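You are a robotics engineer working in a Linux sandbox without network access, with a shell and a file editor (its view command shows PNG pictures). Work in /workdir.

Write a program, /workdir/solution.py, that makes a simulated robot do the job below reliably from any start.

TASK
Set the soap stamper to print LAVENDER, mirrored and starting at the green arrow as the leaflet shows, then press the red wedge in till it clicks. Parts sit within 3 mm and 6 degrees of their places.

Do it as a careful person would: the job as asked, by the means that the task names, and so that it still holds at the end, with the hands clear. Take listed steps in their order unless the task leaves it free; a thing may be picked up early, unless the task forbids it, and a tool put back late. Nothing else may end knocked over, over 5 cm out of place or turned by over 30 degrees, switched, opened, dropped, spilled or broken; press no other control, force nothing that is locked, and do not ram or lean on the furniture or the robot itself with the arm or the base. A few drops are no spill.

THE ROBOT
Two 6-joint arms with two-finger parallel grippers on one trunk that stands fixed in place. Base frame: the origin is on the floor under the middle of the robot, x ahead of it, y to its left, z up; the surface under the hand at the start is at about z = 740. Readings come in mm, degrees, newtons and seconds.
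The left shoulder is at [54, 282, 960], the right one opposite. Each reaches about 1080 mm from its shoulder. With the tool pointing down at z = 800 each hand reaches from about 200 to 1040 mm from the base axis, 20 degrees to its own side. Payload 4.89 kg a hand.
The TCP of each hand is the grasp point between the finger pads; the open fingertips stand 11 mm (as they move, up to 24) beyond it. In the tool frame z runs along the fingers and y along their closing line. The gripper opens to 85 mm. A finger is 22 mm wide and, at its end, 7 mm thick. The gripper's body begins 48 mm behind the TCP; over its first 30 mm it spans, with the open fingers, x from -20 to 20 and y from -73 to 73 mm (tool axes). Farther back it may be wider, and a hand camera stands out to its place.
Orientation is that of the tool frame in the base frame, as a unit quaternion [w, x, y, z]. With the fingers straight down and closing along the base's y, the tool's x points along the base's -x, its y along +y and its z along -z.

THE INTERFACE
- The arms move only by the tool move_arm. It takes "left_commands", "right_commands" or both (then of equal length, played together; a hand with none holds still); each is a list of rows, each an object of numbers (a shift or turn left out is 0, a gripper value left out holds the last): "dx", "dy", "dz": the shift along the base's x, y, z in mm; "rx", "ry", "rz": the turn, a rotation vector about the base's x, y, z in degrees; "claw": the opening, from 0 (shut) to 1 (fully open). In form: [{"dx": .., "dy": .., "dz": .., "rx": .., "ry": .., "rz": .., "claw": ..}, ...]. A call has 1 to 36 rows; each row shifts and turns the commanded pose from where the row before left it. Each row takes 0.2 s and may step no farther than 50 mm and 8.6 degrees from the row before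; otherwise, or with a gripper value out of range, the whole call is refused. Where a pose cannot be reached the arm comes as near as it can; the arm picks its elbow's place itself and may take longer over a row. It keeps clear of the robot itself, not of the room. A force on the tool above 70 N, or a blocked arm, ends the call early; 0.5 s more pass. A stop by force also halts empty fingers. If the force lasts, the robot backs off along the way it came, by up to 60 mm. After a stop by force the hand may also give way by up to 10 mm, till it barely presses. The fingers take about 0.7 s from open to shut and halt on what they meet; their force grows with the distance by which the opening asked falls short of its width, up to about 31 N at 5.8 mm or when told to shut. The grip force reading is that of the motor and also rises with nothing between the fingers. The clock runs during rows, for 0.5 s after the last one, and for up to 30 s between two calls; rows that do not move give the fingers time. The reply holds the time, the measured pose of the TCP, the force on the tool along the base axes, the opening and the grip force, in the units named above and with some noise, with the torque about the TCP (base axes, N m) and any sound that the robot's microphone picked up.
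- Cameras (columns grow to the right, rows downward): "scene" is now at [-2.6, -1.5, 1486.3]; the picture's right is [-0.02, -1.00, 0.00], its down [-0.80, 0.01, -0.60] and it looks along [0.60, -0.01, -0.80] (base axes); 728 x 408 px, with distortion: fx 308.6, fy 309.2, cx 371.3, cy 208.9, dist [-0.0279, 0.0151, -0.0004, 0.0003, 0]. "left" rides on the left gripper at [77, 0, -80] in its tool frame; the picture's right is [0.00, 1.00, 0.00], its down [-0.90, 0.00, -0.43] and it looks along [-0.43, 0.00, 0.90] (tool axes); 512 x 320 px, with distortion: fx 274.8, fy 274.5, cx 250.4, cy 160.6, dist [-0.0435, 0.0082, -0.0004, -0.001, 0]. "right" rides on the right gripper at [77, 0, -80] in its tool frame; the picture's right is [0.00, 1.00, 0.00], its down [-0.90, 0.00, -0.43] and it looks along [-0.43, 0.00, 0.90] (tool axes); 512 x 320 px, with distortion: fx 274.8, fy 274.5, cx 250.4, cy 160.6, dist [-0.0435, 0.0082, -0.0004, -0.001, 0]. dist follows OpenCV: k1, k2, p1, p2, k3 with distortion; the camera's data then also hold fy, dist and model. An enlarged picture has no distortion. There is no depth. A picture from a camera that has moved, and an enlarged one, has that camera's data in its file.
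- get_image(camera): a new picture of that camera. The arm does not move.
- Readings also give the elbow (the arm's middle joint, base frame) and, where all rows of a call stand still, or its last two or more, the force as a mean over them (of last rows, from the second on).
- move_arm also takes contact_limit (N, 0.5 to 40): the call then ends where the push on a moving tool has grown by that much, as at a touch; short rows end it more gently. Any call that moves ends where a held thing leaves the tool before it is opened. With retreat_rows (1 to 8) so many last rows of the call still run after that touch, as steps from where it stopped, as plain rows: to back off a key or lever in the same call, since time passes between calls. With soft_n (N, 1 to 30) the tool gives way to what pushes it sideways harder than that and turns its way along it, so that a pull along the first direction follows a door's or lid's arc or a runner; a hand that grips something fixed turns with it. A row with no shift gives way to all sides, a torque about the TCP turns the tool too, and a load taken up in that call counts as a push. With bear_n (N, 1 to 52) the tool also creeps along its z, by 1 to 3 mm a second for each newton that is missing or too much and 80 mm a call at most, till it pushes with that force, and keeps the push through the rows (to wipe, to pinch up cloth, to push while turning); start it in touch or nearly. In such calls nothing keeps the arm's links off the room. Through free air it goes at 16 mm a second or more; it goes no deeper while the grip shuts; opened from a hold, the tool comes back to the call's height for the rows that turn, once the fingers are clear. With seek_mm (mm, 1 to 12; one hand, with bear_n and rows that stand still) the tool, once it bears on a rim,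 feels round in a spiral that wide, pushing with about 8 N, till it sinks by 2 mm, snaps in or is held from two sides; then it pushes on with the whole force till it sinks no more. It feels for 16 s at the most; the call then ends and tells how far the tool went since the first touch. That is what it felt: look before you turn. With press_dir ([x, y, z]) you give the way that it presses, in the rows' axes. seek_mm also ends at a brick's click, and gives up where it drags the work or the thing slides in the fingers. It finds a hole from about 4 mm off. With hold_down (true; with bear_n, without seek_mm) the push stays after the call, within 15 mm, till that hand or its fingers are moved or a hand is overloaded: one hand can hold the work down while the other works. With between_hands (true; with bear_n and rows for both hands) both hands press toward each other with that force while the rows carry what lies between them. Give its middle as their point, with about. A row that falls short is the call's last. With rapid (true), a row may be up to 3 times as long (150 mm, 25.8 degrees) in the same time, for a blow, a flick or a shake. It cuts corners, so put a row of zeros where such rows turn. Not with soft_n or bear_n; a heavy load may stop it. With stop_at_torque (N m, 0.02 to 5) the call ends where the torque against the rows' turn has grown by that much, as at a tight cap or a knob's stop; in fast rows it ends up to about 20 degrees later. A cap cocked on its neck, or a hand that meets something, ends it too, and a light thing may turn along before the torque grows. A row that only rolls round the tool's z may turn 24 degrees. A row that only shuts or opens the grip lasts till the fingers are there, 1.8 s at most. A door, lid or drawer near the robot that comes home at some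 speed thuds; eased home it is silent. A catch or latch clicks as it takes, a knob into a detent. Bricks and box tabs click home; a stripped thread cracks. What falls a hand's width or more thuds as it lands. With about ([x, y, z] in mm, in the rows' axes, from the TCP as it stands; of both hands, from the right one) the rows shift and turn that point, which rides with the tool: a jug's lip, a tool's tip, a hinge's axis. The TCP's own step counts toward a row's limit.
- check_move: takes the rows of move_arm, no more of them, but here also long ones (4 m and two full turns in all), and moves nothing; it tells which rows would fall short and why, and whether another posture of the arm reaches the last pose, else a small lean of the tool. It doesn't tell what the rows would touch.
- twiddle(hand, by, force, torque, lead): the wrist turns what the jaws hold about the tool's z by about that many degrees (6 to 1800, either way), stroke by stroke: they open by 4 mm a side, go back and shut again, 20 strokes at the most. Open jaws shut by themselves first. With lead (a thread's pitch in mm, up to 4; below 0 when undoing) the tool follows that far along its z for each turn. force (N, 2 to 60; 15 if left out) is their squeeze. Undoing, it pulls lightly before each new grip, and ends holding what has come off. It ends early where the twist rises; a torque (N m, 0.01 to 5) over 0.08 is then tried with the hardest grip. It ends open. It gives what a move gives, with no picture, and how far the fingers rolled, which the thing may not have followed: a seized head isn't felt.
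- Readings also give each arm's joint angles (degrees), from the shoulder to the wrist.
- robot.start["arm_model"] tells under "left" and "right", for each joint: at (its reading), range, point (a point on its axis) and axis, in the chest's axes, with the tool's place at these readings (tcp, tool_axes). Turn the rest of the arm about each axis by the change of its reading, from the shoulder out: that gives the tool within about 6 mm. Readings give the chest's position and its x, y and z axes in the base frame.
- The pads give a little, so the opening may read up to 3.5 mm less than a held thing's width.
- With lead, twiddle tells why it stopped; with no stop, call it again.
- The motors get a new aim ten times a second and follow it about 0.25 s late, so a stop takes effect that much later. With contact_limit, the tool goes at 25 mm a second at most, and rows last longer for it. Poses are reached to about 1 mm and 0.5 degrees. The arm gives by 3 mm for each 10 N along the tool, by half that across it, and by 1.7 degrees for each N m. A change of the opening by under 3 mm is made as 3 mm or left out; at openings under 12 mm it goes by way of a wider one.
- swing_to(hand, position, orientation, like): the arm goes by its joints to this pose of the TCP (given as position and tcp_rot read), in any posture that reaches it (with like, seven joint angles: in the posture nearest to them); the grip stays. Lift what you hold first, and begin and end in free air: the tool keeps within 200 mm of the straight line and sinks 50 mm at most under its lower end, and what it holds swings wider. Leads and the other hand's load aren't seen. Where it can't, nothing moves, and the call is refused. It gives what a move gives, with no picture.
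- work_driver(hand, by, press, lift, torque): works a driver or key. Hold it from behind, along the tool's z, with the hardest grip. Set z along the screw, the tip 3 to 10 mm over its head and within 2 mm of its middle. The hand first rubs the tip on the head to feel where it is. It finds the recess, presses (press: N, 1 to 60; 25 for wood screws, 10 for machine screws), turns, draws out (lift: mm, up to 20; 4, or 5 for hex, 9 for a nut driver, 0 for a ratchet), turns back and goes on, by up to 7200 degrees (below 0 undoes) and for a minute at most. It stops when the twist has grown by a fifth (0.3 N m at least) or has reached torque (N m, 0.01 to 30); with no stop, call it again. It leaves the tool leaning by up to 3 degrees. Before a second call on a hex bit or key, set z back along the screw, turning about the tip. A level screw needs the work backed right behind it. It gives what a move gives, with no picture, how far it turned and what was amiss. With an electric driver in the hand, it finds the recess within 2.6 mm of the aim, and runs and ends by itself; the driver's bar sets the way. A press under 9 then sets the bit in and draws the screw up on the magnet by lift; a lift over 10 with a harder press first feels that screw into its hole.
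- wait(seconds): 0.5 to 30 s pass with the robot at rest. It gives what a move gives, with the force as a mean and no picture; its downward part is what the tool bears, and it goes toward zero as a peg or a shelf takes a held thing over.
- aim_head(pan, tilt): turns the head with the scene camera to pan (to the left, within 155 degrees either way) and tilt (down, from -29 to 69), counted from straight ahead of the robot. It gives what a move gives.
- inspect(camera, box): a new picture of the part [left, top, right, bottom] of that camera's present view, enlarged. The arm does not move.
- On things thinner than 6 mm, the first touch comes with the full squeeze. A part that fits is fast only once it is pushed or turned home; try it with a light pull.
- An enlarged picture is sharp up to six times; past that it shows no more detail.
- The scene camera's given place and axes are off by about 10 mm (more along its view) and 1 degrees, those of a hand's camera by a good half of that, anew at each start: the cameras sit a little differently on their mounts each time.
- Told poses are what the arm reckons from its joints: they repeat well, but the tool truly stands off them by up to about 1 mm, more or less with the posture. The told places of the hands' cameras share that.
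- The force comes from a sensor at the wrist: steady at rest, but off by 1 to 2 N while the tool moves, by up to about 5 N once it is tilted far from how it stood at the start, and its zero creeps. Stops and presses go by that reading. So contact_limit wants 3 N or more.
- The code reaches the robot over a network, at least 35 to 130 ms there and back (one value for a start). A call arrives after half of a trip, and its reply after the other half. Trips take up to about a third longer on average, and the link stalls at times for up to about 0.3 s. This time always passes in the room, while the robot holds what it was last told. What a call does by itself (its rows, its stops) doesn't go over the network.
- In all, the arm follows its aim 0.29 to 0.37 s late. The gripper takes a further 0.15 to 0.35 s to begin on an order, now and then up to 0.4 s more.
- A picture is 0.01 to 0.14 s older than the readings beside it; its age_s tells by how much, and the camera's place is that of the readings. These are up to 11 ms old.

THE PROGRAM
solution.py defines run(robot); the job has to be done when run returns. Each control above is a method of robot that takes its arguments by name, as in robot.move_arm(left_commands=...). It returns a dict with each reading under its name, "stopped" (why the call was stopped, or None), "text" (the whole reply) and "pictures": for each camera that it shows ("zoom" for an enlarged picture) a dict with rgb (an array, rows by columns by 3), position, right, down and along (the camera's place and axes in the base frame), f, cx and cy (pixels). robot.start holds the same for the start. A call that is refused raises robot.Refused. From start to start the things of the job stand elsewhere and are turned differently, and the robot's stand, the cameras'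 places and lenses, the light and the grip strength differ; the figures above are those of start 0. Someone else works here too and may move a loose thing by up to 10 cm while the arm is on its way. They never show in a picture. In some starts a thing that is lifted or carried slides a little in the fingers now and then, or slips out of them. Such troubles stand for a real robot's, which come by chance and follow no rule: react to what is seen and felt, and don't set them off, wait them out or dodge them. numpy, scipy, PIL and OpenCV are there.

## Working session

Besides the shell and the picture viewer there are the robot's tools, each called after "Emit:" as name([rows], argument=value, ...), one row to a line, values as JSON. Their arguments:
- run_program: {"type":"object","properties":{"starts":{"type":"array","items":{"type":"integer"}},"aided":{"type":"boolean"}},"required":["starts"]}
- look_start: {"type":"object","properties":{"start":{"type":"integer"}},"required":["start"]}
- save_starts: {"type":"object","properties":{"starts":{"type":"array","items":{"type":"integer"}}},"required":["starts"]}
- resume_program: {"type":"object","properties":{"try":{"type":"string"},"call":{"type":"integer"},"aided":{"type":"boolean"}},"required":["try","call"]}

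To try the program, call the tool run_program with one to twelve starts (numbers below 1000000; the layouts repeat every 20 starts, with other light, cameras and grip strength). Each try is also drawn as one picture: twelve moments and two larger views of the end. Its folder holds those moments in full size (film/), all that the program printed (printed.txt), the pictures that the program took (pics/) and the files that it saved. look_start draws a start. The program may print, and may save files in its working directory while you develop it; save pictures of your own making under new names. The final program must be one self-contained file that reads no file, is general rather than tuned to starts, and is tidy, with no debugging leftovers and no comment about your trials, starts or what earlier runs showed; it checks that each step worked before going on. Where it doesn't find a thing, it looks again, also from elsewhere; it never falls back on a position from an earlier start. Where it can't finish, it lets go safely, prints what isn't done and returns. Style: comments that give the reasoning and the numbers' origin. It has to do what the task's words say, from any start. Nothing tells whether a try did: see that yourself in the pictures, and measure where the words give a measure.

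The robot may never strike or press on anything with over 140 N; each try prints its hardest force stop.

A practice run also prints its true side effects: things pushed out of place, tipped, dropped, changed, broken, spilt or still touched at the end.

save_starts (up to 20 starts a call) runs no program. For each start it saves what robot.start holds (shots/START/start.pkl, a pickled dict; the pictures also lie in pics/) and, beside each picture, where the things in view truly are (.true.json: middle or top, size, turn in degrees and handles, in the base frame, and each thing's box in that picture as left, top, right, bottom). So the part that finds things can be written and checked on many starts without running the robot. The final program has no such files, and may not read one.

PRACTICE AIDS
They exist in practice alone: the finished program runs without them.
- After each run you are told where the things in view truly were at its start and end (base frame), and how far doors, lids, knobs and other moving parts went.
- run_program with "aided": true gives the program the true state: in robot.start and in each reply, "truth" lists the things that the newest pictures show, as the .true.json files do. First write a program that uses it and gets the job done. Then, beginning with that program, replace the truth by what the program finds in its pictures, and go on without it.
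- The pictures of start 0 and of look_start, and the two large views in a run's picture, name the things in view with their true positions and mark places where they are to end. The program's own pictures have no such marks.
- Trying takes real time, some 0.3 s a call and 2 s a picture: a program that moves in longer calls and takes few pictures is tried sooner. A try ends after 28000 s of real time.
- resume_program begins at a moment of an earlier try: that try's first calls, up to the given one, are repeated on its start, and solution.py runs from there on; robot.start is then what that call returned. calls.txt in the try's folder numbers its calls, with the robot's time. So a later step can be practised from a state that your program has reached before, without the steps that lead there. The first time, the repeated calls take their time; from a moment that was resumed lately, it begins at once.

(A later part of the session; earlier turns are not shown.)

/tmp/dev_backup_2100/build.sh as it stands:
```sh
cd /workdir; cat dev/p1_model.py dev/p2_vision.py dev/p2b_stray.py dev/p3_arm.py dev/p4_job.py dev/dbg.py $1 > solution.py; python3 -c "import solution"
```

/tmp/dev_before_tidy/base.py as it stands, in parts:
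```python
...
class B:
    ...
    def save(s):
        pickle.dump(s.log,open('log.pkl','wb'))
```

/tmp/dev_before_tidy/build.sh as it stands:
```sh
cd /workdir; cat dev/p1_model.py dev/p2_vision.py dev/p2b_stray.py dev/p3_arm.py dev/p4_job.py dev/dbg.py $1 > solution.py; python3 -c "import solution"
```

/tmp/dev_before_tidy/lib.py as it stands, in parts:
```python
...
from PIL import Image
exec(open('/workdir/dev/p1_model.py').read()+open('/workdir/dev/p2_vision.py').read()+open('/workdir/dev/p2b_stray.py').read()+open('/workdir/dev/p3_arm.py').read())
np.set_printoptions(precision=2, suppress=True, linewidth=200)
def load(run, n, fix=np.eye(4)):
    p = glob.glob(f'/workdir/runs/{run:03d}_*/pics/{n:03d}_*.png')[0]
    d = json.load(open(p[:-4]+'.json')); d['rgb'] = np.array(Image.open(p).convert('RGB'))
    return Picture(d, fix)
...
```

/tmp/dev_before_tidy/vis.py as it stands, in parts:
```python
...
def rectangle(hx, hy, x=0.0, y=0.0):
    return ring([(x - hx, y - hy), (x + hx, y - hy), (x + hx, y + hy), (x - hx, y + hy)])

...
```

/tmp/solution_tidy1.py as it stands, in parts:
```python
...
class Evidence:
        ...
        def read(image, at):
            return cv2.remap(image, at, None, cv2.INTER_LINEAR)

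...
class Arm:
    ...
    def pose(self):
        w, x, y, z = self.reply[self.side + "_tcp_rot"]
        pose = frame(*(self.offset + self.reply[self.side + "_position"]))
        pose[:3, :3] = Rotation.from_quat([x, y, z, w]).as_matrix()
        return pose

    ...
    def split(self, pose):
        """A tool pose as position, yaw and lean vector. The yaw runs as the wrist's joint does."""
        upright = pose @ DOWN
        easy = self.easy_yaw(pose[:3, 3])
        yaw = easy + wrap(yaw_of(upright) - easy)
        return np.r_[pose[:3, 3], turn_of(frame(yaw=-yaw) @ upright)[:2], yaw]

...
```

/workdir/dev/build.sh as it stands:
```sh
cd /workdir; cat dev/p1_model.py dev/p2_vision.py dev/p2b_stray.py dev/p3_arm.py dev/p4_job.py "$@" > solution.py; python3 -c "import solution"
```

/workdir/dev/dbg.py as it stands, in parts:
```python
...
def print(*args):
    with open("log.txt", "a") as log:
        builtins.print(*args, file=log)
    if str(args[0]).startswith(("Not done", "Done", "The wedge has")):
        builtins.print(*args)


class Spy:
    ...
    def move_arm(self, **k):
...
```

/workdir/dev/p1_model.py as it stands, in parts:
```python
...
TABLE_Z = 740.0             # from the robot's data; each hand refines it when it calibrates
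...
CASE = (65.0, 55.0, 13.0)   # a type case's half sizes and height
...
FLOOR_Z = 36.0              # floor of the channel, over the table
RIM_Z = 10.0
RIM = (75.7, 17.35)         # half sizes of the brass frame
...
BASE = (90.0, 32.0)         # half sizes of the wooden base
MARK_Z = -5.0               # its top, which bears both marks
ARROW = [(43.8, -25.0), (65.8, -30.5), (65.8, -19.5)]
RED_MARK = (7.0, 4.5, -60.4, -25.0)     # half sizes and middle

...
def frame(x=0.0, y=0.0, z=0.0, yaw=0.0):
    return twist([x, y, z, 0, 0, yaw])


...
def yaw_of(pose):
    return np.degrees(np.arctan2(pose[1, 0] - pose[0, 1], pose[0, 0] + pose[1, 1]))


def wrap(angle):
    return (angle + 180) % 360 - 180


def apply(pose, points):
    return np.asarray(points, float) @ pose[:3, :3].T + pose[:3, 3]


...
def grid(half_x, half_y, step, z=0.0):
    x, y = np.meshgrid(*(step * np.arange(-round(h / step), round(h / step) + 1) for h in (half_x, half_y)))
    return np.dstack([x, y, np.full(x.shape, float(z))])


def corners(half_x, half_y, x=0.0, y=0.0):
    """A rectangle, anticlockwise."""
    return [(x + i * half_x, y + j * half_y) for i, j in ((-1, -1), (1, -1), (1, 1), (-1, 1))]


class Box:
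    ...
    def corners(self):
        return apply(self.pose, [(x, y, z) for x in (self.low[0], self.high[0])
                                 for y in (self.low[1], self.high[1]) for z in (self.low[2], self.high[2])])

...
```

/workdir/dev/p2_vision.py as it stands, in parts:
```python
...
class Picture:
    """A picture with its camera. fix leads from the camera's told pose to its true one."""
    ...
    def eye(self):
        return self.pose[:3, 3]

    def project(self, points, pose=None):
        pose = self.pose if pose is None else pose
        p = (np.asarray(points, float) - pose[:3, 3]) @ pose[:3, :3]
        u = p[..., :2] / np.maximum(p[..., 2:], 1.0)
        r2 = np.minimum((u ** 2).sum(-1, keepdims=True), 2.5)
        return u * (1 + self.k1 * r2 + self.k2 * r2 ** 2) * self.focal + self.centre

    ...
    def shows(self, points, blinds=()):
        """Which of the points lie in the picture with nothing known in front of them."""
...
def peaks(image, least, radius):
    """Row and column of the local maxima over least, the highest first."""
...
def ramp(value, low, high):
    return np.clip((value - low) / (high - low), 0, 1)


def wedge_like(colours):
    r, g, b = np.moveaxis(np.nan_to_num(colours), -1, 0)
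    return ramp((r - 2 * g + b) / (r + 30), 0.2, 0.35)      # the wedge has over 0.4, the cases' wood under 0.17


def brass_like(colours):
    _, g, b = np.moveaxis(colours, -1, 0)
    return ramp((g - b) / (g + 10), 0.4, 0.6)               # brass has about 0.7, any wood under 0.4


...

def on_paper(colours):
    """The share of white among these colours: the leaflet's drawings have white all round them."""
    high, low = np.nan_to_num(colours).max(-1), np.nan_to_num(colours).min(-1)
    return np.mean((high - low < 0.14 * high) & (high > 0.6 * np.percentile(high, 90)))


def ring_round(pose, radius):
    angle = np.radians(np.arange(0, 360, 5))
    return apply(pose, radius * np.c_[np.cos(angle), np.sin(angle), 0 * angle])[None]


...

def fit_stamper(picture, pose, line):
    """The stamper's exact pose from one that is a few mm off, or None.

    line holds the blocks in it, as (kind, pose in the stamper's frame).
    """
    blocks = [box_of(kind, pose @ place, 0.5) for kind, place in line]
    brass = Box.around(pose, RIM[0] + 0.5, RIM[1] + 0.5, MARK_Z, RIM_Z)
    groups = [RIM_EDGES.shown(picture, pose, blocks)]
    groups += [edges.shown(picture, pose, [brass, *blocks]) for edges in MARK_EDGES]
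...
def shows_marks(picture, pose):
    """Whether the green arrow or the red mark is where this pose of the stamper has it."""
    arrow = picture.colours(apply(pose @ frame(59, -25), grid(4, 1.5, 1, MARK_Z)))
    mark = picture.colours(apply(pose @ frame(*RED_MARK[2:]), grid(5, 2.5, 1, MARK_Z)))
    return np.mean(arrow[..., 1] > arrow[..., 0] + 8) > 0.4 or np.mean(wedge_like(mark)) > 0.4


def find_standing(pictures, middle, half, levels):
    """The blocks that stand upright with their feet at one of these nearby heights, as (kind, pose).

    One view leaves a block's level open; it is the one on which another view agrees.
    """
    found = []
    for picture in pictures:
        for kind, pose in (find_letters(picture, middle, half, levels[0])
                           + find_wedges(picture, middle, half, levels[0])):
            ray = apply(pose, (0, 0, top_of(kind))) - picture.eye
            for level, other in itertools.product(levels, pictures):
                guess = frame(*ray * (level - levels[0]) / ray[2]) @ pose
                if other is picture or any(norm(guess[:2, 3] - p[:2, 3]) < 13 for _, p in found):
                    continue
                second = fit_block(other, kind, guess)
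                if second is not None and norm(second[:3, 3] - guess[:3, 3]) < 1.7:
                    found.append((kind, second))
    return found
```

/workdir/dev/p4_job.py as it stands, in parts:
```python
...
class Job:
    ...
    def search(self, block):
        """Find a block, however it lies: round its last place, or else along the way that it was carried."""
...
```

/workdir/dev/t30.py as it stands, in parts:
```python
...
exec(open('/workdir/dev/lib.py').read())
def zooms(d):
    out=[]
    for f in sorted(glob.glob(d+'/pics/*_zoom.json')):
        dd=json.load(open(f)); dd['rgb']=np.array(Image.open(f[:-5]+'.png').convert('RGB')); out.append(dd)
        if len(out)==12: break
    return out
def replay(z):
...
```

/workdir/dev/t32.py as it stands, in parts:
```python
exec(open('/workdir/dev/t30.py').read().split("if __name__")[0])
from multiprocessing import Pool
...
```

View /tmp/a.png

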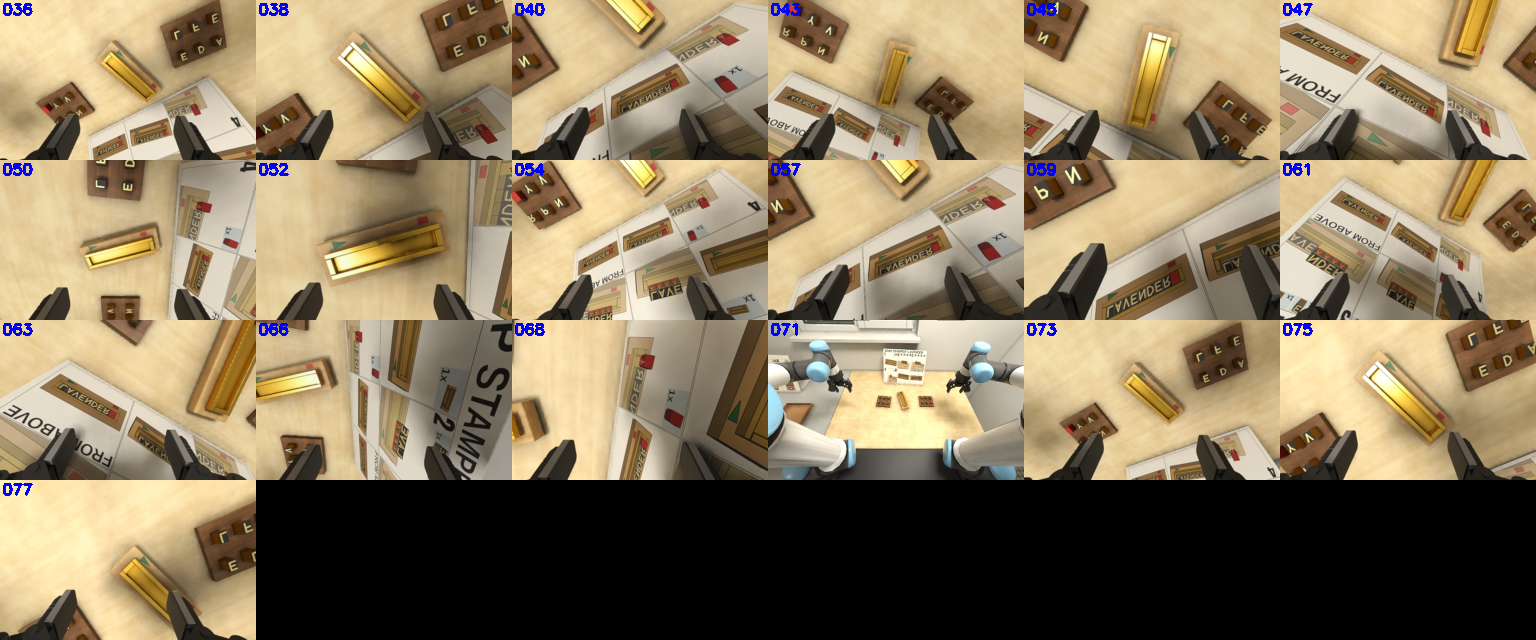

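Emit:
save_starts(starts=[3000,3001,3002,3003,3004,3005,3006,3007,3008,3009,3010,3011,3012,3013,3014,3015,3016,3017,3018,3019])

```text
shots/3000: start.pkl, pics/000_scene.true.json, pics/000_right.true.json, pics/000_left.true.json
shots/3001: start.pkl, pics/000_scene.true.json, pics/000_right.true.json, pics/000_left.true.json
shots/3002: start.pkl, pics/000_scene.true.json, pics/000_right.true.json, pics/000_left.true.json
shots/3003: start.pkl, pics/000_scene.true.json, pics/000_right.true.json, pics/000_left.true.json
shots/3004: start.pkl, pics/000_scene.true.json, pics/000_right.true.json, pics/000_left.true.json
shots/3005: start.pkl, pics/000_scene.true.json, pics/000_right.true.json, pics/000_left.true.json
shots/3006: start.pkl, pics/000_scene.true.json, pics/000_right.true.json, pics/000_left.true.json
shots/3007: start.pkl, pics/000_scene.true.json, pics/000_right.true.json, pics/000_left.true.json
shots/3008: start.pkl, pics/000_scene.true.json, pics/000_right.true.json, pics/000_left.true.json
shots/3009: start.pkl, pics/000_scene.true.json, pics/000_right.true.json, pics/000_left.true.json
shots/3010: start.pkl, pics/000_scene.true.json, pics/000_right.true.json, pics/000_left.true.json
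shots/3011: start.pkl, pics/000_scene.true.json, pics/000_right.true.json, pics/000_left.true.json
shots/3012: start.pkl, pics/000_scene.true.json, pics/000_right.true.json, pics/000_left.true.json
shots/3013: start.pkl, pics/000_scene.true.json, pics/000_right.true.json, pics/000_left.true.json
shots/3014: start.pkl, pics/000_scene.true.json, pics/000_right.true.json, pics/000_left.true.json
shots/3015: start.pkl, pics/000_scene.true.json, pics/000_right.true.json, pics/000_left.true.json
shots/3016: start.pkl, pics/000_scene.true.json, pics/000_right.true.json, pics/000_left.true.json
shots/3017: start.pkl, pics/000_scene.true.json, pics/000_right.true.json, pics/000_left.true.json
shots/3018: start.pkl, pics/000_scene.true.json, pics/000_right.true.json, pics/000_left.true.json
shots/3019: start.pkl, pics/000_scene.true.json, pics/000_right.true.json, pics/000_left.true.json
```

Emit:
save_starts(starts=[3020,3021,3022,3023,3024,3025,3026,3027,3028,3029,3030,3031,3032,3033,3034,3035,3036,3037,3038,3039])

```text
shots/3020: start.pkl, pics/000_scene.true.json, pics/000_right.true.json, pics/000_left.true.json
shots/3021: start.pkl, pics/000_scene.true.json, pics/000_right.true.json, pics/000_left.true.json
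shots/3022: start.pkl, pics/000_scene.true.json, pics/000_right.true.json, pics/000_left.true.json
shots/3023: start.pkl, pics/000_scene.true.json, pics/000_right.true.json, pics/000_left.true.json
shots/3024: start.pkl, pics/000_scene.true.json, pics/000_right.true.json, pics/000_left.true.json
shots/3025: start.pkl, pics/000_scene.true.json, pics/000_right.true.json, pics/000_left.true.json
shots/3026: start.pkl, pics/000_scene.true.json, pics/000_right.true.json, pics/000_left.true.json
shots/3027: start.pkl, pics/000_scene.true.json, pics/000_right.true.json, pics/000_left.true.json
shots/3028: start.pkl, pics/000_scene.true.json, pics/000_right.true.json, pics/000_left.true.json
shots/3029: start.pkl, pics/000_scene.true.json, pics/000_right.true.json, pics/000_left.true.json
shots/3030: start.pkl, pics/000_scene.true.json, pics/000_right.true.json, pics/000_left.true.json
shots/3031: start.pkl, pics/000_scene.true.json, pics/000_right.true.json, pics/000_left.true.json
shots/3032: start.pkl, pics/000_scene.true.json, pics/000_right.true.json, pics/000_left.true.json
shots/3033: start.pkl, pics/000_scene.true.json, pics/000_right.true.json, pics/000_left.true.json
shots/3034: start.pkl, pics/000_scene.true.json, pics/000_right.true.json, pics/000_left.true.json
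shots/3035: start.pkl, pics/000_scene.true.json, pics/000_right.true.json, pics/000_left.true.json
shots/3036: start.pkl, pics/000_scene.true.json, pics/000_right.true.json, pics/000_left.true.json
shots/3037: start.pkl, pics/000_scene.true.json, pics/000_right.true.json, pics/000_left.true.json
shots/3038: start.pkl, pics/000_scene.true.json, pics/000_right.true.json, pics/000_left.true.json
shots/3039: start.pkl, pics/000_scene.true.json, pics/000_right.true.json, pics/000_left.true.json
```

```bash
cd /workdir && cat > solution.py <<'E'
def run(robot):
    def show(r):
        print(r["right_position"], r["right_tcp_rot"], r["right_joint angles"], r["stopped"], [l[:200] for l in r["text"].split("\n") if not l.startswith(("left", "right", "chest", "head", "time"))])
    show(robot.start)
    show(robot.move_arm(right_commands=[{"dx": 0}] * 3))
    show(robot.move_arm(right_commands=[{"dx": -20, "dz": 10}] * 3 + [{"dx": 0}]))
    show(robot.move_arm(right_commands=[{"dx": -20, "dz": 10}] * 3 + [{"dx": 0}]))
E
cat dev/t26.py | head -30; ls shots | wc -l
```

```text
exec(open('dev/lib.py').read())
import sys
res=[];ims=[]
for k in range(200,260):
    s=pickle.load(open(f'shots/{k}/start.pkl','rb')); p=Picture(s['pictures']['scene'])
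    T=json.load(open(f'shots/{k}/pics/000_scene.true.json')); T=T if isinstance(T,list) else [v for v in T.values() if isinstance(v,list)][0]
    c={t['name']:np.array(t.get('centre',t.get('middle',t.get('top')))) for t in T}
    cases=find_cases(p,(600,0),520); fr=find_frames(p,(600,0),400,776)
    e=[norm((f[:3,3]-c['stamper block'])[:2]) for f in fr[:2]]
    out=[]
    if fr:
        m=fr[0][:3,3]
        for o,n in((1,'left type case'),(-1,'right type case')):
            b=sorted([q for q in cases if 80<(q[1]-m[1])*o<450 and q[0]<m[0]+150],key=lambda q:norm(q-m))
            out.append(norm((b[0]-c[n])[:2]) if b else 999)
    tab=np.median(p.colours(grid(40,200,10,740)+(380,0,0)).reshape(-1,3),0)
    bad=not e or e[0]>45 or max(out)>45
    res.append((k,tab,e,out,bad))
    if bad: print(k,tab,np.round(e),np.round(out))
print(len(res),'max err',max(r[2][0] for r in res if not r[4]),max(max(r[3]) for r in res if not r[4]))
print('darkest',[(r[0],r[1].round().tolist()) for r in sorted(res,key=lambda r:r[1].sum())[:5]])
print('brightest',[(r[0],r[1].round().tolist()) for r in sorted(res,key=lambda r:-r[1].sum())[:5]])
print('bluest',[(r[0],r[1].round().tolist()) for r in sorted(res,key=lambda r:-r[1][2]/r[1][0])[:4]])
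print('reddest',[(r[0],r[1].round().tolist()) for r in sorted(res,key=lambda r:r[1][2]/r[1][0])[:4]])
# hand cameras
H=[]
for k in range(200,260):
    s=pickle.load(open(f'shots/{k}/start.pkl','rb'))
    for side in('left','right'):
        rgb=s['pictures'][side]['rgb'].astype(np.float32); m=np.median(rgb[:200].reshape(-1,3),0)
120
```

Emit:
resume_program(try="026_start2018", call=14)

```text
start 2018: the program ran to its end; ended at 40 s after 3 calls; force stops 0; side effects: none; picture: runs/029_start2018/film.png
truly, at the start (base frame, mm): stamper block middle [583.0, 43.0, 763.0], turned -165.0 degrees; letter l block middle [595.0, 205.0, 761.0], turned -96.0 degrees; letter a block middle [655.0, 279.0, 761.0], turned -96.0 degrees; letter v block middle [585.0, -119.0, 761.0], turned -84.0 degrees; letter e block middle [603.0, 284.0, 761.0], turned -96.0 degrees; letter n block middle [637.0, -114.0, 761.0], turned -84.0 degrees; letter d block middle [651.0, 240.0, 761.0], turned -96.0 degrees; letter e block middle [647.0, 200.0, 761.0], turned -96.0 degrees; letter r block middle [645.0, -194.0, 761.0], turned -84.0 degrees; red wedge middle [593.0, -199.0, 759.0], turned -84.0 degrees; letter y block middle [589.0, -159.0, 761.0], turned -84.0 degrees; letter p block middle [641.0, -154.0, 761.0], turned -84.0 degrees; right type case middle [615.0, -157.0, 746.0], turned -84.0 degrees; letter f block middle [599.0, 245.0, 761.0], turned -96.0 degrees; left type case middle [625.0, 242.0, 746.0], turned -96.0 degrees; stamp leaflet middle [842.0, 90.0, 873.0], turned -88.0 degrees
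truly, at the end (base frame, mm): stamper block middle [583.0, 43.0, 763.0], turned -165.0 degrees; letter l block middle [595.0, 205.0, 761.0], turned -96.0 degrees; letter a block middle [655.0, 279.0, 761.0], turned -96.0 degrees; letter v block middle [585.0, -119.0, 761.0], turned -84.0 degrees; letter e block middle [603.0, 284.0, 761.0], turned -96.0 degrees; letter n block middle [637.0, -114.0, 761.0], turned -84.0 degrees; letter d block middle [651.0, 240.0, 761.0], turned -96.0 degrees; letter e block middle [647.0, 200.0, 761.0], turned -96.0 degrees; letter r block middle [645.0, -194.0, 761.0], turned -84.0 degrees; red wedge middle [593.0, -199.0, 759.0], turned -84.0 degrees; letter p block middle [641.0, -154.0, 761.0], turned -84.0 degrees; right type case middle [615.0, -157.0, 746.0], turned -84.0 degrees; stamp leaflet middle [912.0, 110.0, 873.0], turned -78.0 degrees; letter y block middle [589.0, -159.0, 761.0], turned -84.0 degrees; letter f block middle [599.0, 245.0, 761.0], turned -96.0 degrees; left type case middle [625.0, 242.0, 746.0], turned -96.0 degrees
[900.2, -80.2, 878.2] [0.042, -0.663, 0.747, -0.025] [13.6, 64.9, 0.0, 29.8, 100.2, 90.3, -69.5] None []
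[899.8, -79.2, 878.2] [0.041, -0.665, 0.746, -0.025] [13.6, 64.9, 0.0, 29.9, 100.1, 90.3, -69.8] None []
[834.9, -80.0, 879.8] [0.0, -0.673, 0.74, 0.0] [14.6, 55.7, 0.0, 45.7, 101.4, 90.0, -70.0] None []
[774.9, -79.8, 909.4] [0.0, -0.673, 0.74, 0.0] [15.7, 45.5, 0.0, 60.3, 105.8, 90.0, -68.9] None []
```

```bash
cd /workdir && sh dev/build.sh && cat > dev/leaflet.py <<'E'
# has the leaflet moved between the first and the last film frame? (head must not have moved)
import sys
exec(open('/workdir/dev/lib.py').read())
def truth(k):
    T=json.load(open(f'/workdir/shots/{3000+k%20}/pics/000_scene.true.json')); T=T if isinstance(T,list) else [v for v in T.values() if isinstance(v,list)][0]
    return {t['name']:t for t in T}
if __name__=='__main__':
  out=[]
  for d in sys.argv[1:]:
    k=int(d.split('start')[1]); fs=sorted(glob.glob(d+'/film/*.png'))
    if 'aim_head' in open(d+'/calls.txt').read(): out.append(f'{d[5:]} head'); continue
    a,b=(cv2.cvtColor(np.array(Image.open(f).convert('RGB')),cv2.COLOR_RGB2GRAY) for f in (fs[0],fs[-1]))
    dd=json.load(open(d+'/pics/000_scene.json')); dd['rgb']=np.array(Image.open(d+'/pics/000_scene.png').convert('RGB')); p=Picture(dd)
    t=truth(k)['stamp leaflet']; u=p.project(np.array(t.get('centre',t.get('middle')),float))*a.shape[1]/728; s=a.shape[1]/728
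    m=np.zeros_like(a); cv2.rectangle(m,(int(u[0]-50*s),int(u[1]-35*s)),(int(u[0]+50*s),int(u[1]+35*s)),255,-1)
    pts=cv2.goodFeaturesToTrack(b,80,0.05,3,mask=m); q,st,err=cv2.calcOpticalFlowPyrLK(b,a,pts,None,winSize=(13,13))
    out.append(f'{d[5:]} {np.median(norm((q-pts)[:,0],axis=1))/s:.2f}')
  print('; '.join(out))
E
python3 dev/leaflet.py runs/01[5-9]_* runs/02[3-6]_*
```

```text
Traceback (most recent call last):
  File "/workdir/dev/leaflet.py", line 14, in <module>
    t=truth(k)['stamp leaflet']; u=p.project(np.array(t.get('centre',t.get('middle')),float))*a.shape[1]/728; s=a.shape[1]/728
      ~~~~~~~~^^^^^^^^^^^^^^^^^
KeyError: 'stamp leaflet'
```

```bash
cd /workdir && python3 - <<'E'
p='dev/leaflet.py'
s=open(p).read()
old=s[s.index("    T=json.load"):s.index("if __name__")]
new='''    out={}
    for d in sorted(glob.glob('/workdir/shots/*')):
        if int(d.split('/')[-1])%20!=k%20: continue
        for f in glob.glob(d+'/pics/*.true.json'):
            T=json.load(open(f)); T=T if isinstance(T,list) else [v for v in T.values() if isinstance(v,list)][0]
            out.update({t['name']:t for t in T})
    return out
'''
open(p,'w').write(s.replace(old,new))
E
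python3 dev/leaflet.py runs/01[5-9]_* runs/02[3-6]_*
```

```text
015_start11 94.08; 015_start12 head; 015_start13 head; 015_start14 102.82; 016_start22 0.03; 016_start23 7.31; 016_start32 60.36; 016_start33 0.01; 016_start35 0.02; 016_start36 0.01; 017_start1 81.93; 017_start18 0.01; 017_start4 0.16; 017_start7 0.06; 018_start1 82.54; 018_start10 0.37; 018_start18 0.02; 018_start19 0.03; 019_start17 75.22; 019_start6 8.89; 019_start8 0.03; 019_start9 0.06; 023_start208 0.03; 023_start210 0.04; 023_start218 0.02; 023_start220 0.03; 023_start227 0.04; 023_start244 0.02; 023_start251 0.04; 024_start41 head; 024_start46 head; 024_start53 head; 024_start59 head; 025_start1000 0.04; 025_start1001 0.02; 025_start1002 0.06; 025_start1003 0.06; 025_start1004 0.02; 025_start1005 0.05; 025_start1006 0.02; 025_start1007 0.03; 025_start1008 0.05; 025_start1009 0.03; 025_start1010 0.03; 025_start1011 34.67; 026_start2012 0.03; 026_start2013 0.03; 026_start2014 0.02; 026_start2015 0.02; 026_start2016 0.02; 026_start2017 19.40; 026_start2018 head; 026_start2019 0.01; 026_start2022 0.03; 026_start2027 head; 026_start2031 0.48; 026_start2035 0.02
```

```bash
cd /workdir && cat > /tmp/t.py <<'E'
exec(open('/workdir/dev/leaflet.py').read().split("if __name__")[0])
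ims=[]
for n in '015_start11 015_start14 016_start23 016_start32 017_start1 018_start1 018_start10 019_start17 019_start6 025_start1011 026_start2017 026_start2031'.split():
    d='runs/'+n; k=int(d.split('start')[1]); fs=sorted(glob.glob(d+'/film/*.png'))
    dd=json.load(open(d+'/pics/000_scene.json')); dd['rgb']=np.array(Image.open(d+'/pics/000_scene.png').convert('RGB')); p=Picture(dd)
    t=truth(k)['stamp leaflet']; 
    pair=[]
    for f in (fs[0],fs[-1]):
        a=np.array(Image.open(f).convert('RGB')); s=a.shape[1]/728; u=p.project(np.array(t.get('centre',t.get('middle')),float))*s
        pair.append(cv2.resize(cv2.getRectSubPix(a,(int(190*s),int(150*s)),(float(u[0]),float(u[1]+10))),(190,150)))
    im=np.hstack(pair); cv2.putText(im,n,(2,145),0,0.45,(0,0,255),1); ims.append(im)
Image.fromarray(np.vstack([np.hstack(ims[i:i+4]) for i in range(0,12,4)])).save('/tmp/v.png')
E
python3 /tmp/t.py
```

```text
(no output)
```

View /tmp/v.png

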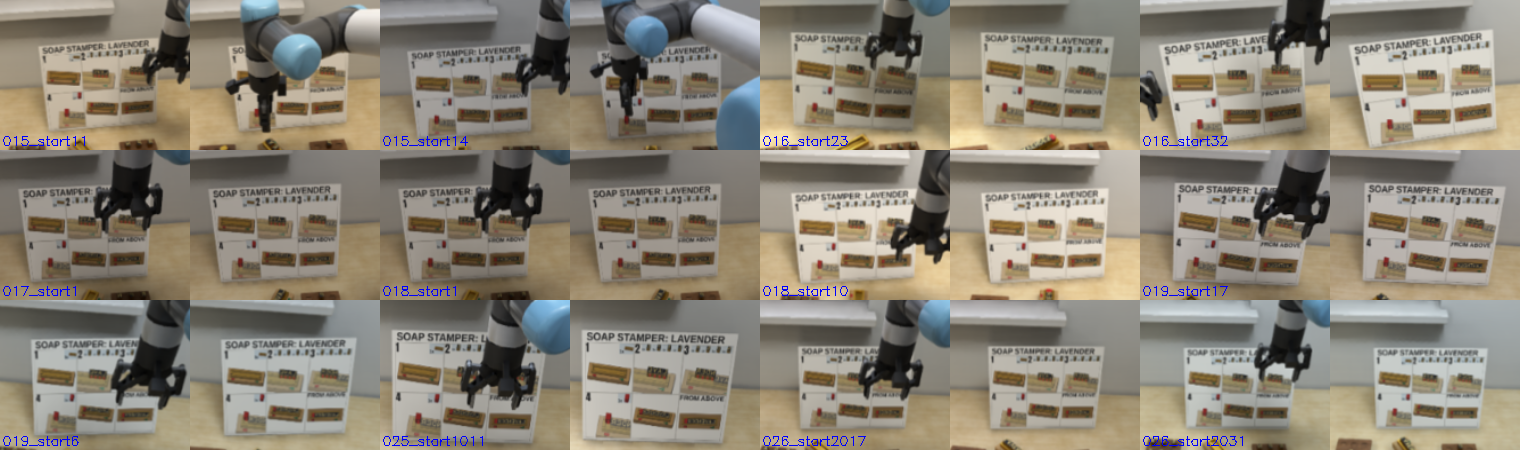

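```bash
cd /workdir && sed -i 's/np.median(norm((q-pts)\[:,0\],axis=1))/np.percentile(norm((q-pts)[:,0],axis=1),15)/' dev/leaflet.py && cat > dev/t33.py <<'E'
exec(open('/workdir/dev/leaflet.py').read().split("if __name__")[0])
TR={k:{n:np.array(t.get('centre',t.get('middle',t.get('top'))),float) for n,t in truth(k).items()} for k in range(20)}
YAW={k:truth(k)['stamper block'] for k in range(20)}
def loadp(f,fix=np.eye(4)):
    dd=json.load(open(f)); dd['rgb']=np.array(Image.open(f[:-5]+'.png').convert('RGB')); return Picture(dd,fix)
def heads():
    seen=set()
    for f in sorted(glob.glob('/workdir/shots/*/pics/000_scene.json')+glob.glob('/workdir/runs/0[12]*/pics/*_scene.json')):
        k=int(re.search(r'(\d+)/pics',f)[1]); key=(k,f.split('/')[-1])
        if key in seen or ('runs/02' in f and int(f.split('/')[3][:3]) in (20,21,22,27,28,29)): continue
        seen.add(key); yield k,f
if __name__=='__main__':
    R=[]
    for k,f in heads():
        p=loadp(f); c=TR[k%20]
        plane = apply(frame(600,0, TABLE_Z + 15), grid(520, 520, 4))
        colours = np.nan_to_num(p.colours(plane)); r, g, b = colours.transpose(2, 0, 1)
        table = cv2.morphologyEx(g, cv2.MORPH_CLOSE, np.ones((45, 45), np.uint8))
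        brown = (g < 0.6 * table) & (r > 1.15 * g) & (g > b) & (r - g > 0.6 * (g - b))
        share = cv2.GaussianBlur(cv2.blur(brown.astype(np.float32), (25, 25)), (0, 0), 3)
        warm=lambda c: np.log((c[...,0]+c[...,1]+20)/(2*c[...,2]+20))
        ref=np.nanmedian(warm(p.colours(apply(frame(550,0,740),grid(200,300,10)))))
        got=0
        for at in peaks(share,0.25,30):
            q=plane[at]; e=min(norm((q-c[n])[:2]) for n in('left type case','right type case'))
            w=warm(p.colours(ring_round(frame(*q),100)))[0]
            R.append((k,f[-14:-11],*q[:2],e<45,share[at],ref,ref-np.nanmedian(w),np.mean(abs(w-ref)<0.15),np.mean(w<0.6*ref))); got+=e<45
        if got!=2: print('cases',k,f,got)
    pickle.dump(R,open('/tmp/t33.pkl','wb'))
    A=np.array([r[2:] for r in R],float); T=A[:,2]>0; print(len(A),T.sum())
    for n,i in(('share',3),('ref',4),('dwarm',5),('tablelike',6),('paper',7)):
        print(n,np.percentile(A[T,i],[0,1,50,99,100]),np.percentile(A[~T,i],[0,1,10,50,90,99,100]))
    print('false near',[np.round(r[2:],2).tolist()+[r[0]] for r in R if not r[4] and r[2]<740][:12])
E
python3 dev/t33.py
```

```text
1103 342
share [0.73 0.78 0.9  0.96 0.97] [0.25 0.25 0.27 0.42 0.67 0.96 0.99]
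ref [0.16 0.17 0.29 0.43 0.45] [0.16 0.18 0.24 0.3  0.36 0.45 0.45]
dwarm [-0.05 -0.03  0.    0.04  0.04] [-0.05 -0.03  0.01  0.19  0.23  0.26  0.29]
tablelike [0.88 0.9  1.   1.   1.  ] [0.06 0.08 0.15 0.32 0.81 0.93 0.97]
paper [0.   0.   0.   0.   0.01] [0.   0.   0.   0.71 0.88 0.96 0.99]
false near [[536.0, 0.0, 0.0, 0.25, 0.24, -0.0, 0.96, 0.0, 0], [548.0, 36.0, 0.0, 0.47, 0.31, 0.02, 0.93, 0.0, 2], [548.0, -32.0, 0.0, 0.38, 0.26, -0.0, 0.88, 0.0, 3], [576.0, -80.0, 0.0, 0.35, 0.26, -0.0, 0.86, 0.0, 4], [636.0, -44.0, 0.0, 0.31, 0.29, -0.03, 0.68, 0.0, 5], [208.0, -520.0, 0.0, 0.28, 0.29, 0.27, 0.22, 0.79, 5], [500.0, -4.0, 0.0, 0.27, 0.29, 0.01, 0.85, 0.0, 12], [544.0, 32.0, 0.0, 0.43, 0.3, 0.01, 0.86, 0.0, 22], [580.0, -48.0, 0.0, 0.43, 0.28, -0.04, 0.74, 0.0, 23], [576.0, -48.0, 0.0, 0.26, 0.23, -0.03, 0.74, 0.0, 33], [520.0, 32.0, 0.0, 0.5, 0.27, 0.03, 0.96, 0.0, 35], [524.0, 8.0, 0.0, 0.43, 0.24, 0.01, 0.85, 0.0, 36]]
```

```bash
cd /workdir && python3 - <<'E'
import pickle,numpy as np
R=pickle.load(open('/tmp/t33.pkl','rb'))
F=[r for r in R if not r[4]]
print('false, not on paper:',sorted([(round(float(r[5]),2),r[0],int(r[2]),int(r[3]),round(float(r[9]),2)) for r in F if r[9]<0.3],reverse=True)[:14])
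print('false, share>0.55, least paper',sorted([(round(float(r[9]),2),round(float(r[5]),2),r[0],int(r[2]),int(r[3])) for r in F if r[5]>0.55])[:10])
E
```

```text
false, not on paper: [(0.79, 231, 884, 476, 0.03), (0.5, 35, 520, 32, 0.0), (0.47, 202, 544, 4, 0.0), (0.47, 2, 548, 36, 0.0), (0.46, 3016, 556, 16, 0.0), (0.46, 2016, 544, 20, 0.0), (0.46, 2013, 620, -112, 0.0), (0.46, 213, 580, -84, 0.0), (0.46, 203, 532, -48, 0.0), (0.45, 3005, 604, -8, 0.0), (0.44, 3024, 584, -100, 0.0), (0.44, 222, 552, -16, 0.0), (0.43, 3035, 524, 20, 0.0), (0.43, 224, 568, -68, 0.0)]
false, share>0.55, least paper [(0.03, 0.79, 231, 884, 476), (0.42, 0.61, 223, 736, -212), (0.47, 0.58, 207, 764, -204), (0.49, 0.59, 19, 820, -84), (0.5, 0.55, 1000, 756, -136), (0.5, 0.59, 3016, 804, -20), (0.5, 0.64, 2016, 1008, -172), (0.51, 0.55, 2022, 780, -120), (0.51, 0.59, 11, 856, -268), (0.53, 0.55, 219, 816, -52)]
```

```bash
cd /workdir && python3 - <<'E'
p='dev/p2_vision.py'
s=open(p).read()
a=s.index("def on_paper(colours):"); b=s.index("def fit_stamper(")
new='''def paper_round(picture, place, middle):
    """The share of paper in a ring round place, where middle lies amid mostly bare table.

    The leaflet's drawings look like the real things, but have paper all round them. In any
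    light that is far less yellow than the table.
    """
    def yellowness(points):
        r, g, b = np.moveaxis(picture.colours(points), -1, 0)
        return np.log((r + g + 20) / (2 * b + 20))

    angle = np.radians(np.arange(0, 360, 5))
    ring = place + 105 * np.dstack([np.cos(angle), np.sin(angle), 0 * angle])   # just wider than a case or the stamper
    return np.mean(yellowness(ring) < 0.6 * np.nanmedian(yellowness(middle + grid(200, 200, 10))))


def find_cases(picture, middle, half):
    """Middles of the left and the right type case, each 130 x 110 mm of dark brown on the light table, or None."""
    plane = apply(frame(*middle), grid(half, half, 4, CASE[2]))
    r, g, b = np.nan_to_num(picture.colours(plane)).transpose(2, 0, 1)
    table = cv2.morphologyEx(g, cv2.MORPH_CLOSE, np.ones((45, 45), np.uint8))
    brown = (g < 0.6 * table) & (r > 1.15 * g) & (g > b) & (r - g > 0.6 * (g - b))
    share = cv2.GaussianBlur(cv2.blur(brown.astype(np.float32), (25, 25)), (0, 0), 3)
    # A case is over 0.7 brown and the stamper up to 0.5; a drawing has over 0.4 of paper round it.
    places = [plane[at] for at in peaks(share, 0.55, 30) if paper_round(picture, plane[at], middle) < 0.3]
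    # The cases stand side by side, with room for the stamper between them and the leaflet behind them.
    pairs = [(left, right) for left, right in itertools.permutations(places, 2)
             if left[1] - right[1] > 2 * (CASE[1] + BASE[1]) > abs(left[0] - right[0])]
    return min(pairs, key=lambda pair: sum(norm(place - middle) for place in pair), default=None)


def find_stampers(picture, middle, half):
    """Rough poses of what looks like the brass frame with its two marks, the likeliest first."""
    step, margin = 2.0, 46          # the pattern reaches 46 steps from its middle
    plane = apply(frame(*middle), grid(half + margin * step, half + margin * step, step))
    _, g, b = np.moveaxis(picture.colours(plane + (0, 0, RIM_Z)), -1, 0)
    yellow = np.nan_to_num((g - b) / (g + 60), nan=np.nanmedian((g - b) / (g + 60)))
    base = picture.colours(plane + (0, 0, MARK_Z))
    yaws = np.arange(0, 360, 3)
    scores = []
    for yaw in yaws:
        p = apply(frame(yaw=-yaw), grid(margin * step, margin * step, step))[..., :2]
        outside = (abs(p) - RIM).max(-1)
        rails, band = (outside < 0) & (outside > -7), (outside > 1) & (outside < 12)
        arrow, mark = (norm(p - spot, axis=-1) < 4.5 for spot in (ARROW_MIDDLE, RED_MARK[2:]))
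        # The frame scores up to 0.3, but nothing under glare; the marks count as much together.
        parts = ((yellow, rails / rails.sum() - band / band.sum()),
                 (arrow_like(base), 0.15 * arrow / arrow.sum()), (wedge_like(base), 0.15 * mark / mark.sum()))
        scores.append(sum(cv2.filter2D(image, -1, pattern) for image, pattern in parts))
    scores, plane = np.array(scores)[:, margin:-margin, margin:-margin], plane[margin:-margin, margin:-margin]
    poses = [frame(*plane[row, column], yaws[scores[:, row, column].argmax()])
             for row, column in itertools.islice(peaks(scores.max(0), 0.1, 40), 6)]
    return [pose for pose in poses if paper_round(picture, pose[:3, 3], middle) < 0.45]


'''
s=s[:a]+new+s[b:]
old='''def brass_like(colours):'''
new='''def arrow_like(colours):
    r, g, _ = np.moveaxis(np.nan_to_num(colours), -1, 0)
    return ramp((g - r) / (g + 30), 0.05, 0.2)              # all else has more red than green, or is grey


def brass_like(colours):'''
s=s.replace(old,new)
old=s[s.index("    arrow = picture.colours(apply(pose @ frame(59, -25)"):s.index("def find_standing")]
new='''    arrow = picture.colours(apply(pose @ frame(*ARROW_MIDDLE), grid(4, 1.5, 1, MARK_Z)))
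    mark = picture.colours(apply(pose @ frame(*RED_MARK[2:]), grid(5, 2.5, 1, MARK_Z)))
    return max(arrow_like(arrow).mean(), wedge_like(mark).mean()) > 0.4


'''
s=s.replace(old,new)
open(p,'w').write(s)
p='dev/p1_model.py'
s=open(p).read()
old="RED_MARK = ("
s=s.replace(old,"ARROW_MIDDLE = np.mean(ARROW, axis=0)\n"+old,1)
open(p,'w').write(s)
E
cat > dev/t34.py <<'E'
exec(open('/workdir/dev/t33.py').read().split("if __name__")[0])
import os
from multiprocessing import Pool
exec(open('/workdir/dev/t30.py').read().split("exec(open('/workdir/dev/lib.py').read())")[1].split("if __name__")[0])
def head(a):
    k,f=a; c=TR[k%20]; pair=find_cases(loadp(f),np.array([600,0,740.]),520)
    return (k,999 if pair is None else max(norm((q-c[n])[:2]) for q,n in zip(pair,('left type case','right type case'))))
def calib(d):
    f=f'/tmp/cases/{d.split("/")[-1]}.fix'
    if not os.path.exists(f):
        z=zooms(d)
        try: r=replay(z[6:]); r=(r['fix'],r['table'],r['miss'])
        except Exception as e: r=None
        pickle.dump(r,open(f,'wb'))
    return pickle.load(open(f,'rb'))
if __name__=='__main__':
    with Pool(2) as P:
        R=P.map(head,list(heads())); print(len(R),sorted(R,key=lambda r:-r[1])[:4],flush=True)
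        ds=sorted(glob.glob('runs/01[6-9]_*')+glob.glob('runs/02[3-6]_*'))
        print(sum(r is not None and r[2]<0.5 for r in P.map(calib,ds)),len(ds))
E
OMP_NUM_THREADS=1 timeout 570 python3 dev/t34.py; grep -o '"yaw[^,]*\|"turn[^,]*' shots/3000/pics/000_scene.true.json | head -2
```

```text
"yaw": 88.0
"yaw": -80.0Traceback (most recent call last):
  File "/workdir/dev/t34.py", line 1, in <module>
    exec(open('/workdir/dev/t33.py').read().split("if __name__")[0])
    ~~~~^^^^^^^^^^^^^^^^^^^^^^^^^^^^^^^^^^^^^^^^^^^^^^^^^^^^^^^^^^^^
  File "<string>", line 1
    exec(open('/workdir/dev/leaflet.py').read().split("
                                                      ^
SyntaxError: unterminated string literal (detected at line 1)
```

```bash
cd /workdir && python3 - <<'E'
def cut(f,first):
    s=open(f).read(); return s[s.index(first):s.rindex("if __name__==")]
open('dev/lib2.py','w').write("exec(open('/workdir/dev/lib.py').read())\nimport os,sys\nfrom multiprocessing import Pool\n"+cut('dev/leaflet.py','def truth')+cut('dev/t33.py','TR=')+cut('dev/t30.py','def zooms')+cut('dev/t34.py','def head(a)'))
s=open('dev/t34.py').read()
open('dev/t34.py','w').write("exec(open('/workdir/dev/lib2.py').read())\n"+s[s.rindex("if __name__=="):])
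E
OMP_NUM_THREADS=1 timeout 570 python3 dev/t34.py
```

```text
171 [(3027, np.float64(42.1070065428546)), (2022, np.float64(41.048751503547585)), (1005, np.float64(39.66106403010388)), (3023, np.float64(38.41874542459709))]
```

```bash
cd /workdir && ls /tmp/cases/*.fix | wc -l; cat > dev/t35.py <<'E'
exec(open('/workdir/dev/lib2.py').read())
def one(d):
    k=int(d.split('start')[1])%20; c=TR[k]; cal=calib(d)
    if cal is None or cal[2]>0.5 or d.endswith('2018'): return []
    fix,table,_=cal; fz=table+FLOOR_Z
    true=frame(*c['stamper block'][:2],fz,YAW[k]['yaw']); mid=np.r_[((c['left type case']+c['right type case'])/2)[:2],fz]
    out=[]; fs=sorted(glob.glob(d+'/pics/*_zoom.json'))
    for i,f in enumerate(fs[12:],12):
        pos=json.load(open(f))['position']
        wide=abs(pos[2]-1094)<8
        if not(wide or i==13): continue
        p=loadp(f,fix if i<14 else np.eye(4)); t=time.time()
        if not p.shows(apply(true,corners(*RIM)@np.eye(2,3))).all(): continue
        c_=find_stampers(p,mid,160) if wide else find_stampers(p,true[:3,3]+(6,-5,0),30)
        errs=[(round(float(norm((q-true)[:2,3])),1),round(float(abs(wrap(yaw_of(q)-yaw_of(true)))))) for q in c_]
        ok=None
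        if i==13 and c_:
            fit=fit_stamper(p,c_[0],[]); ok=fit is not None and bool(shows_marks(p,fit)) and not shows_marks(p,fit@frame(yaw=180))
        g=grid(4,1.5,1,MARK_Z); col=p.colours(apply(true@frame(*ARROW_MIDDLE),g)).reshape(-1,3); r_,g_,_=np.median(col,0)
        out.append((d[5:],i,wide,errs,ok,round(paper_round(p,true[:3,3],mid),2),round(float((g_-r_)/(g_+30)),2),round(time.time()-t,1)))
    return out
if __name__=='__main__':
    ds=sorted(glob.glob('runs/01[6-9]_*')+glob.glob('runs/02[3-6]_*'))
    with Pool(2) as P: R=sum(P.map(one,ds,1),[])
    pickle.dump(R,open('/tmp/t35.pkl','wb'))
    print(len(R),sum(r[2] for r in R),'time',max(r[-1] for r in R))
    for r in R:
        if not r[3] or r[3][0][0]>(20 if r[2] else 6) or r[3][0][1]>6 or r[4] is False: print(r)
    print('paper',np.percentile([r[5] for r in R],[50,90,100]),'green',np.percentile([r[6] for r in R if r[1]==13],[0,10,50,100]))
    print('extra candidates',np.bincount([len(r[3]) for r in R if r[2]]))
E
OMP_NUM_THREADS=1 python3 dev/t35.py
```

```text
28
Still running in the background as job /tmp/bash_jobs.1000/f59de3cdfc62 (pid 8004).
```

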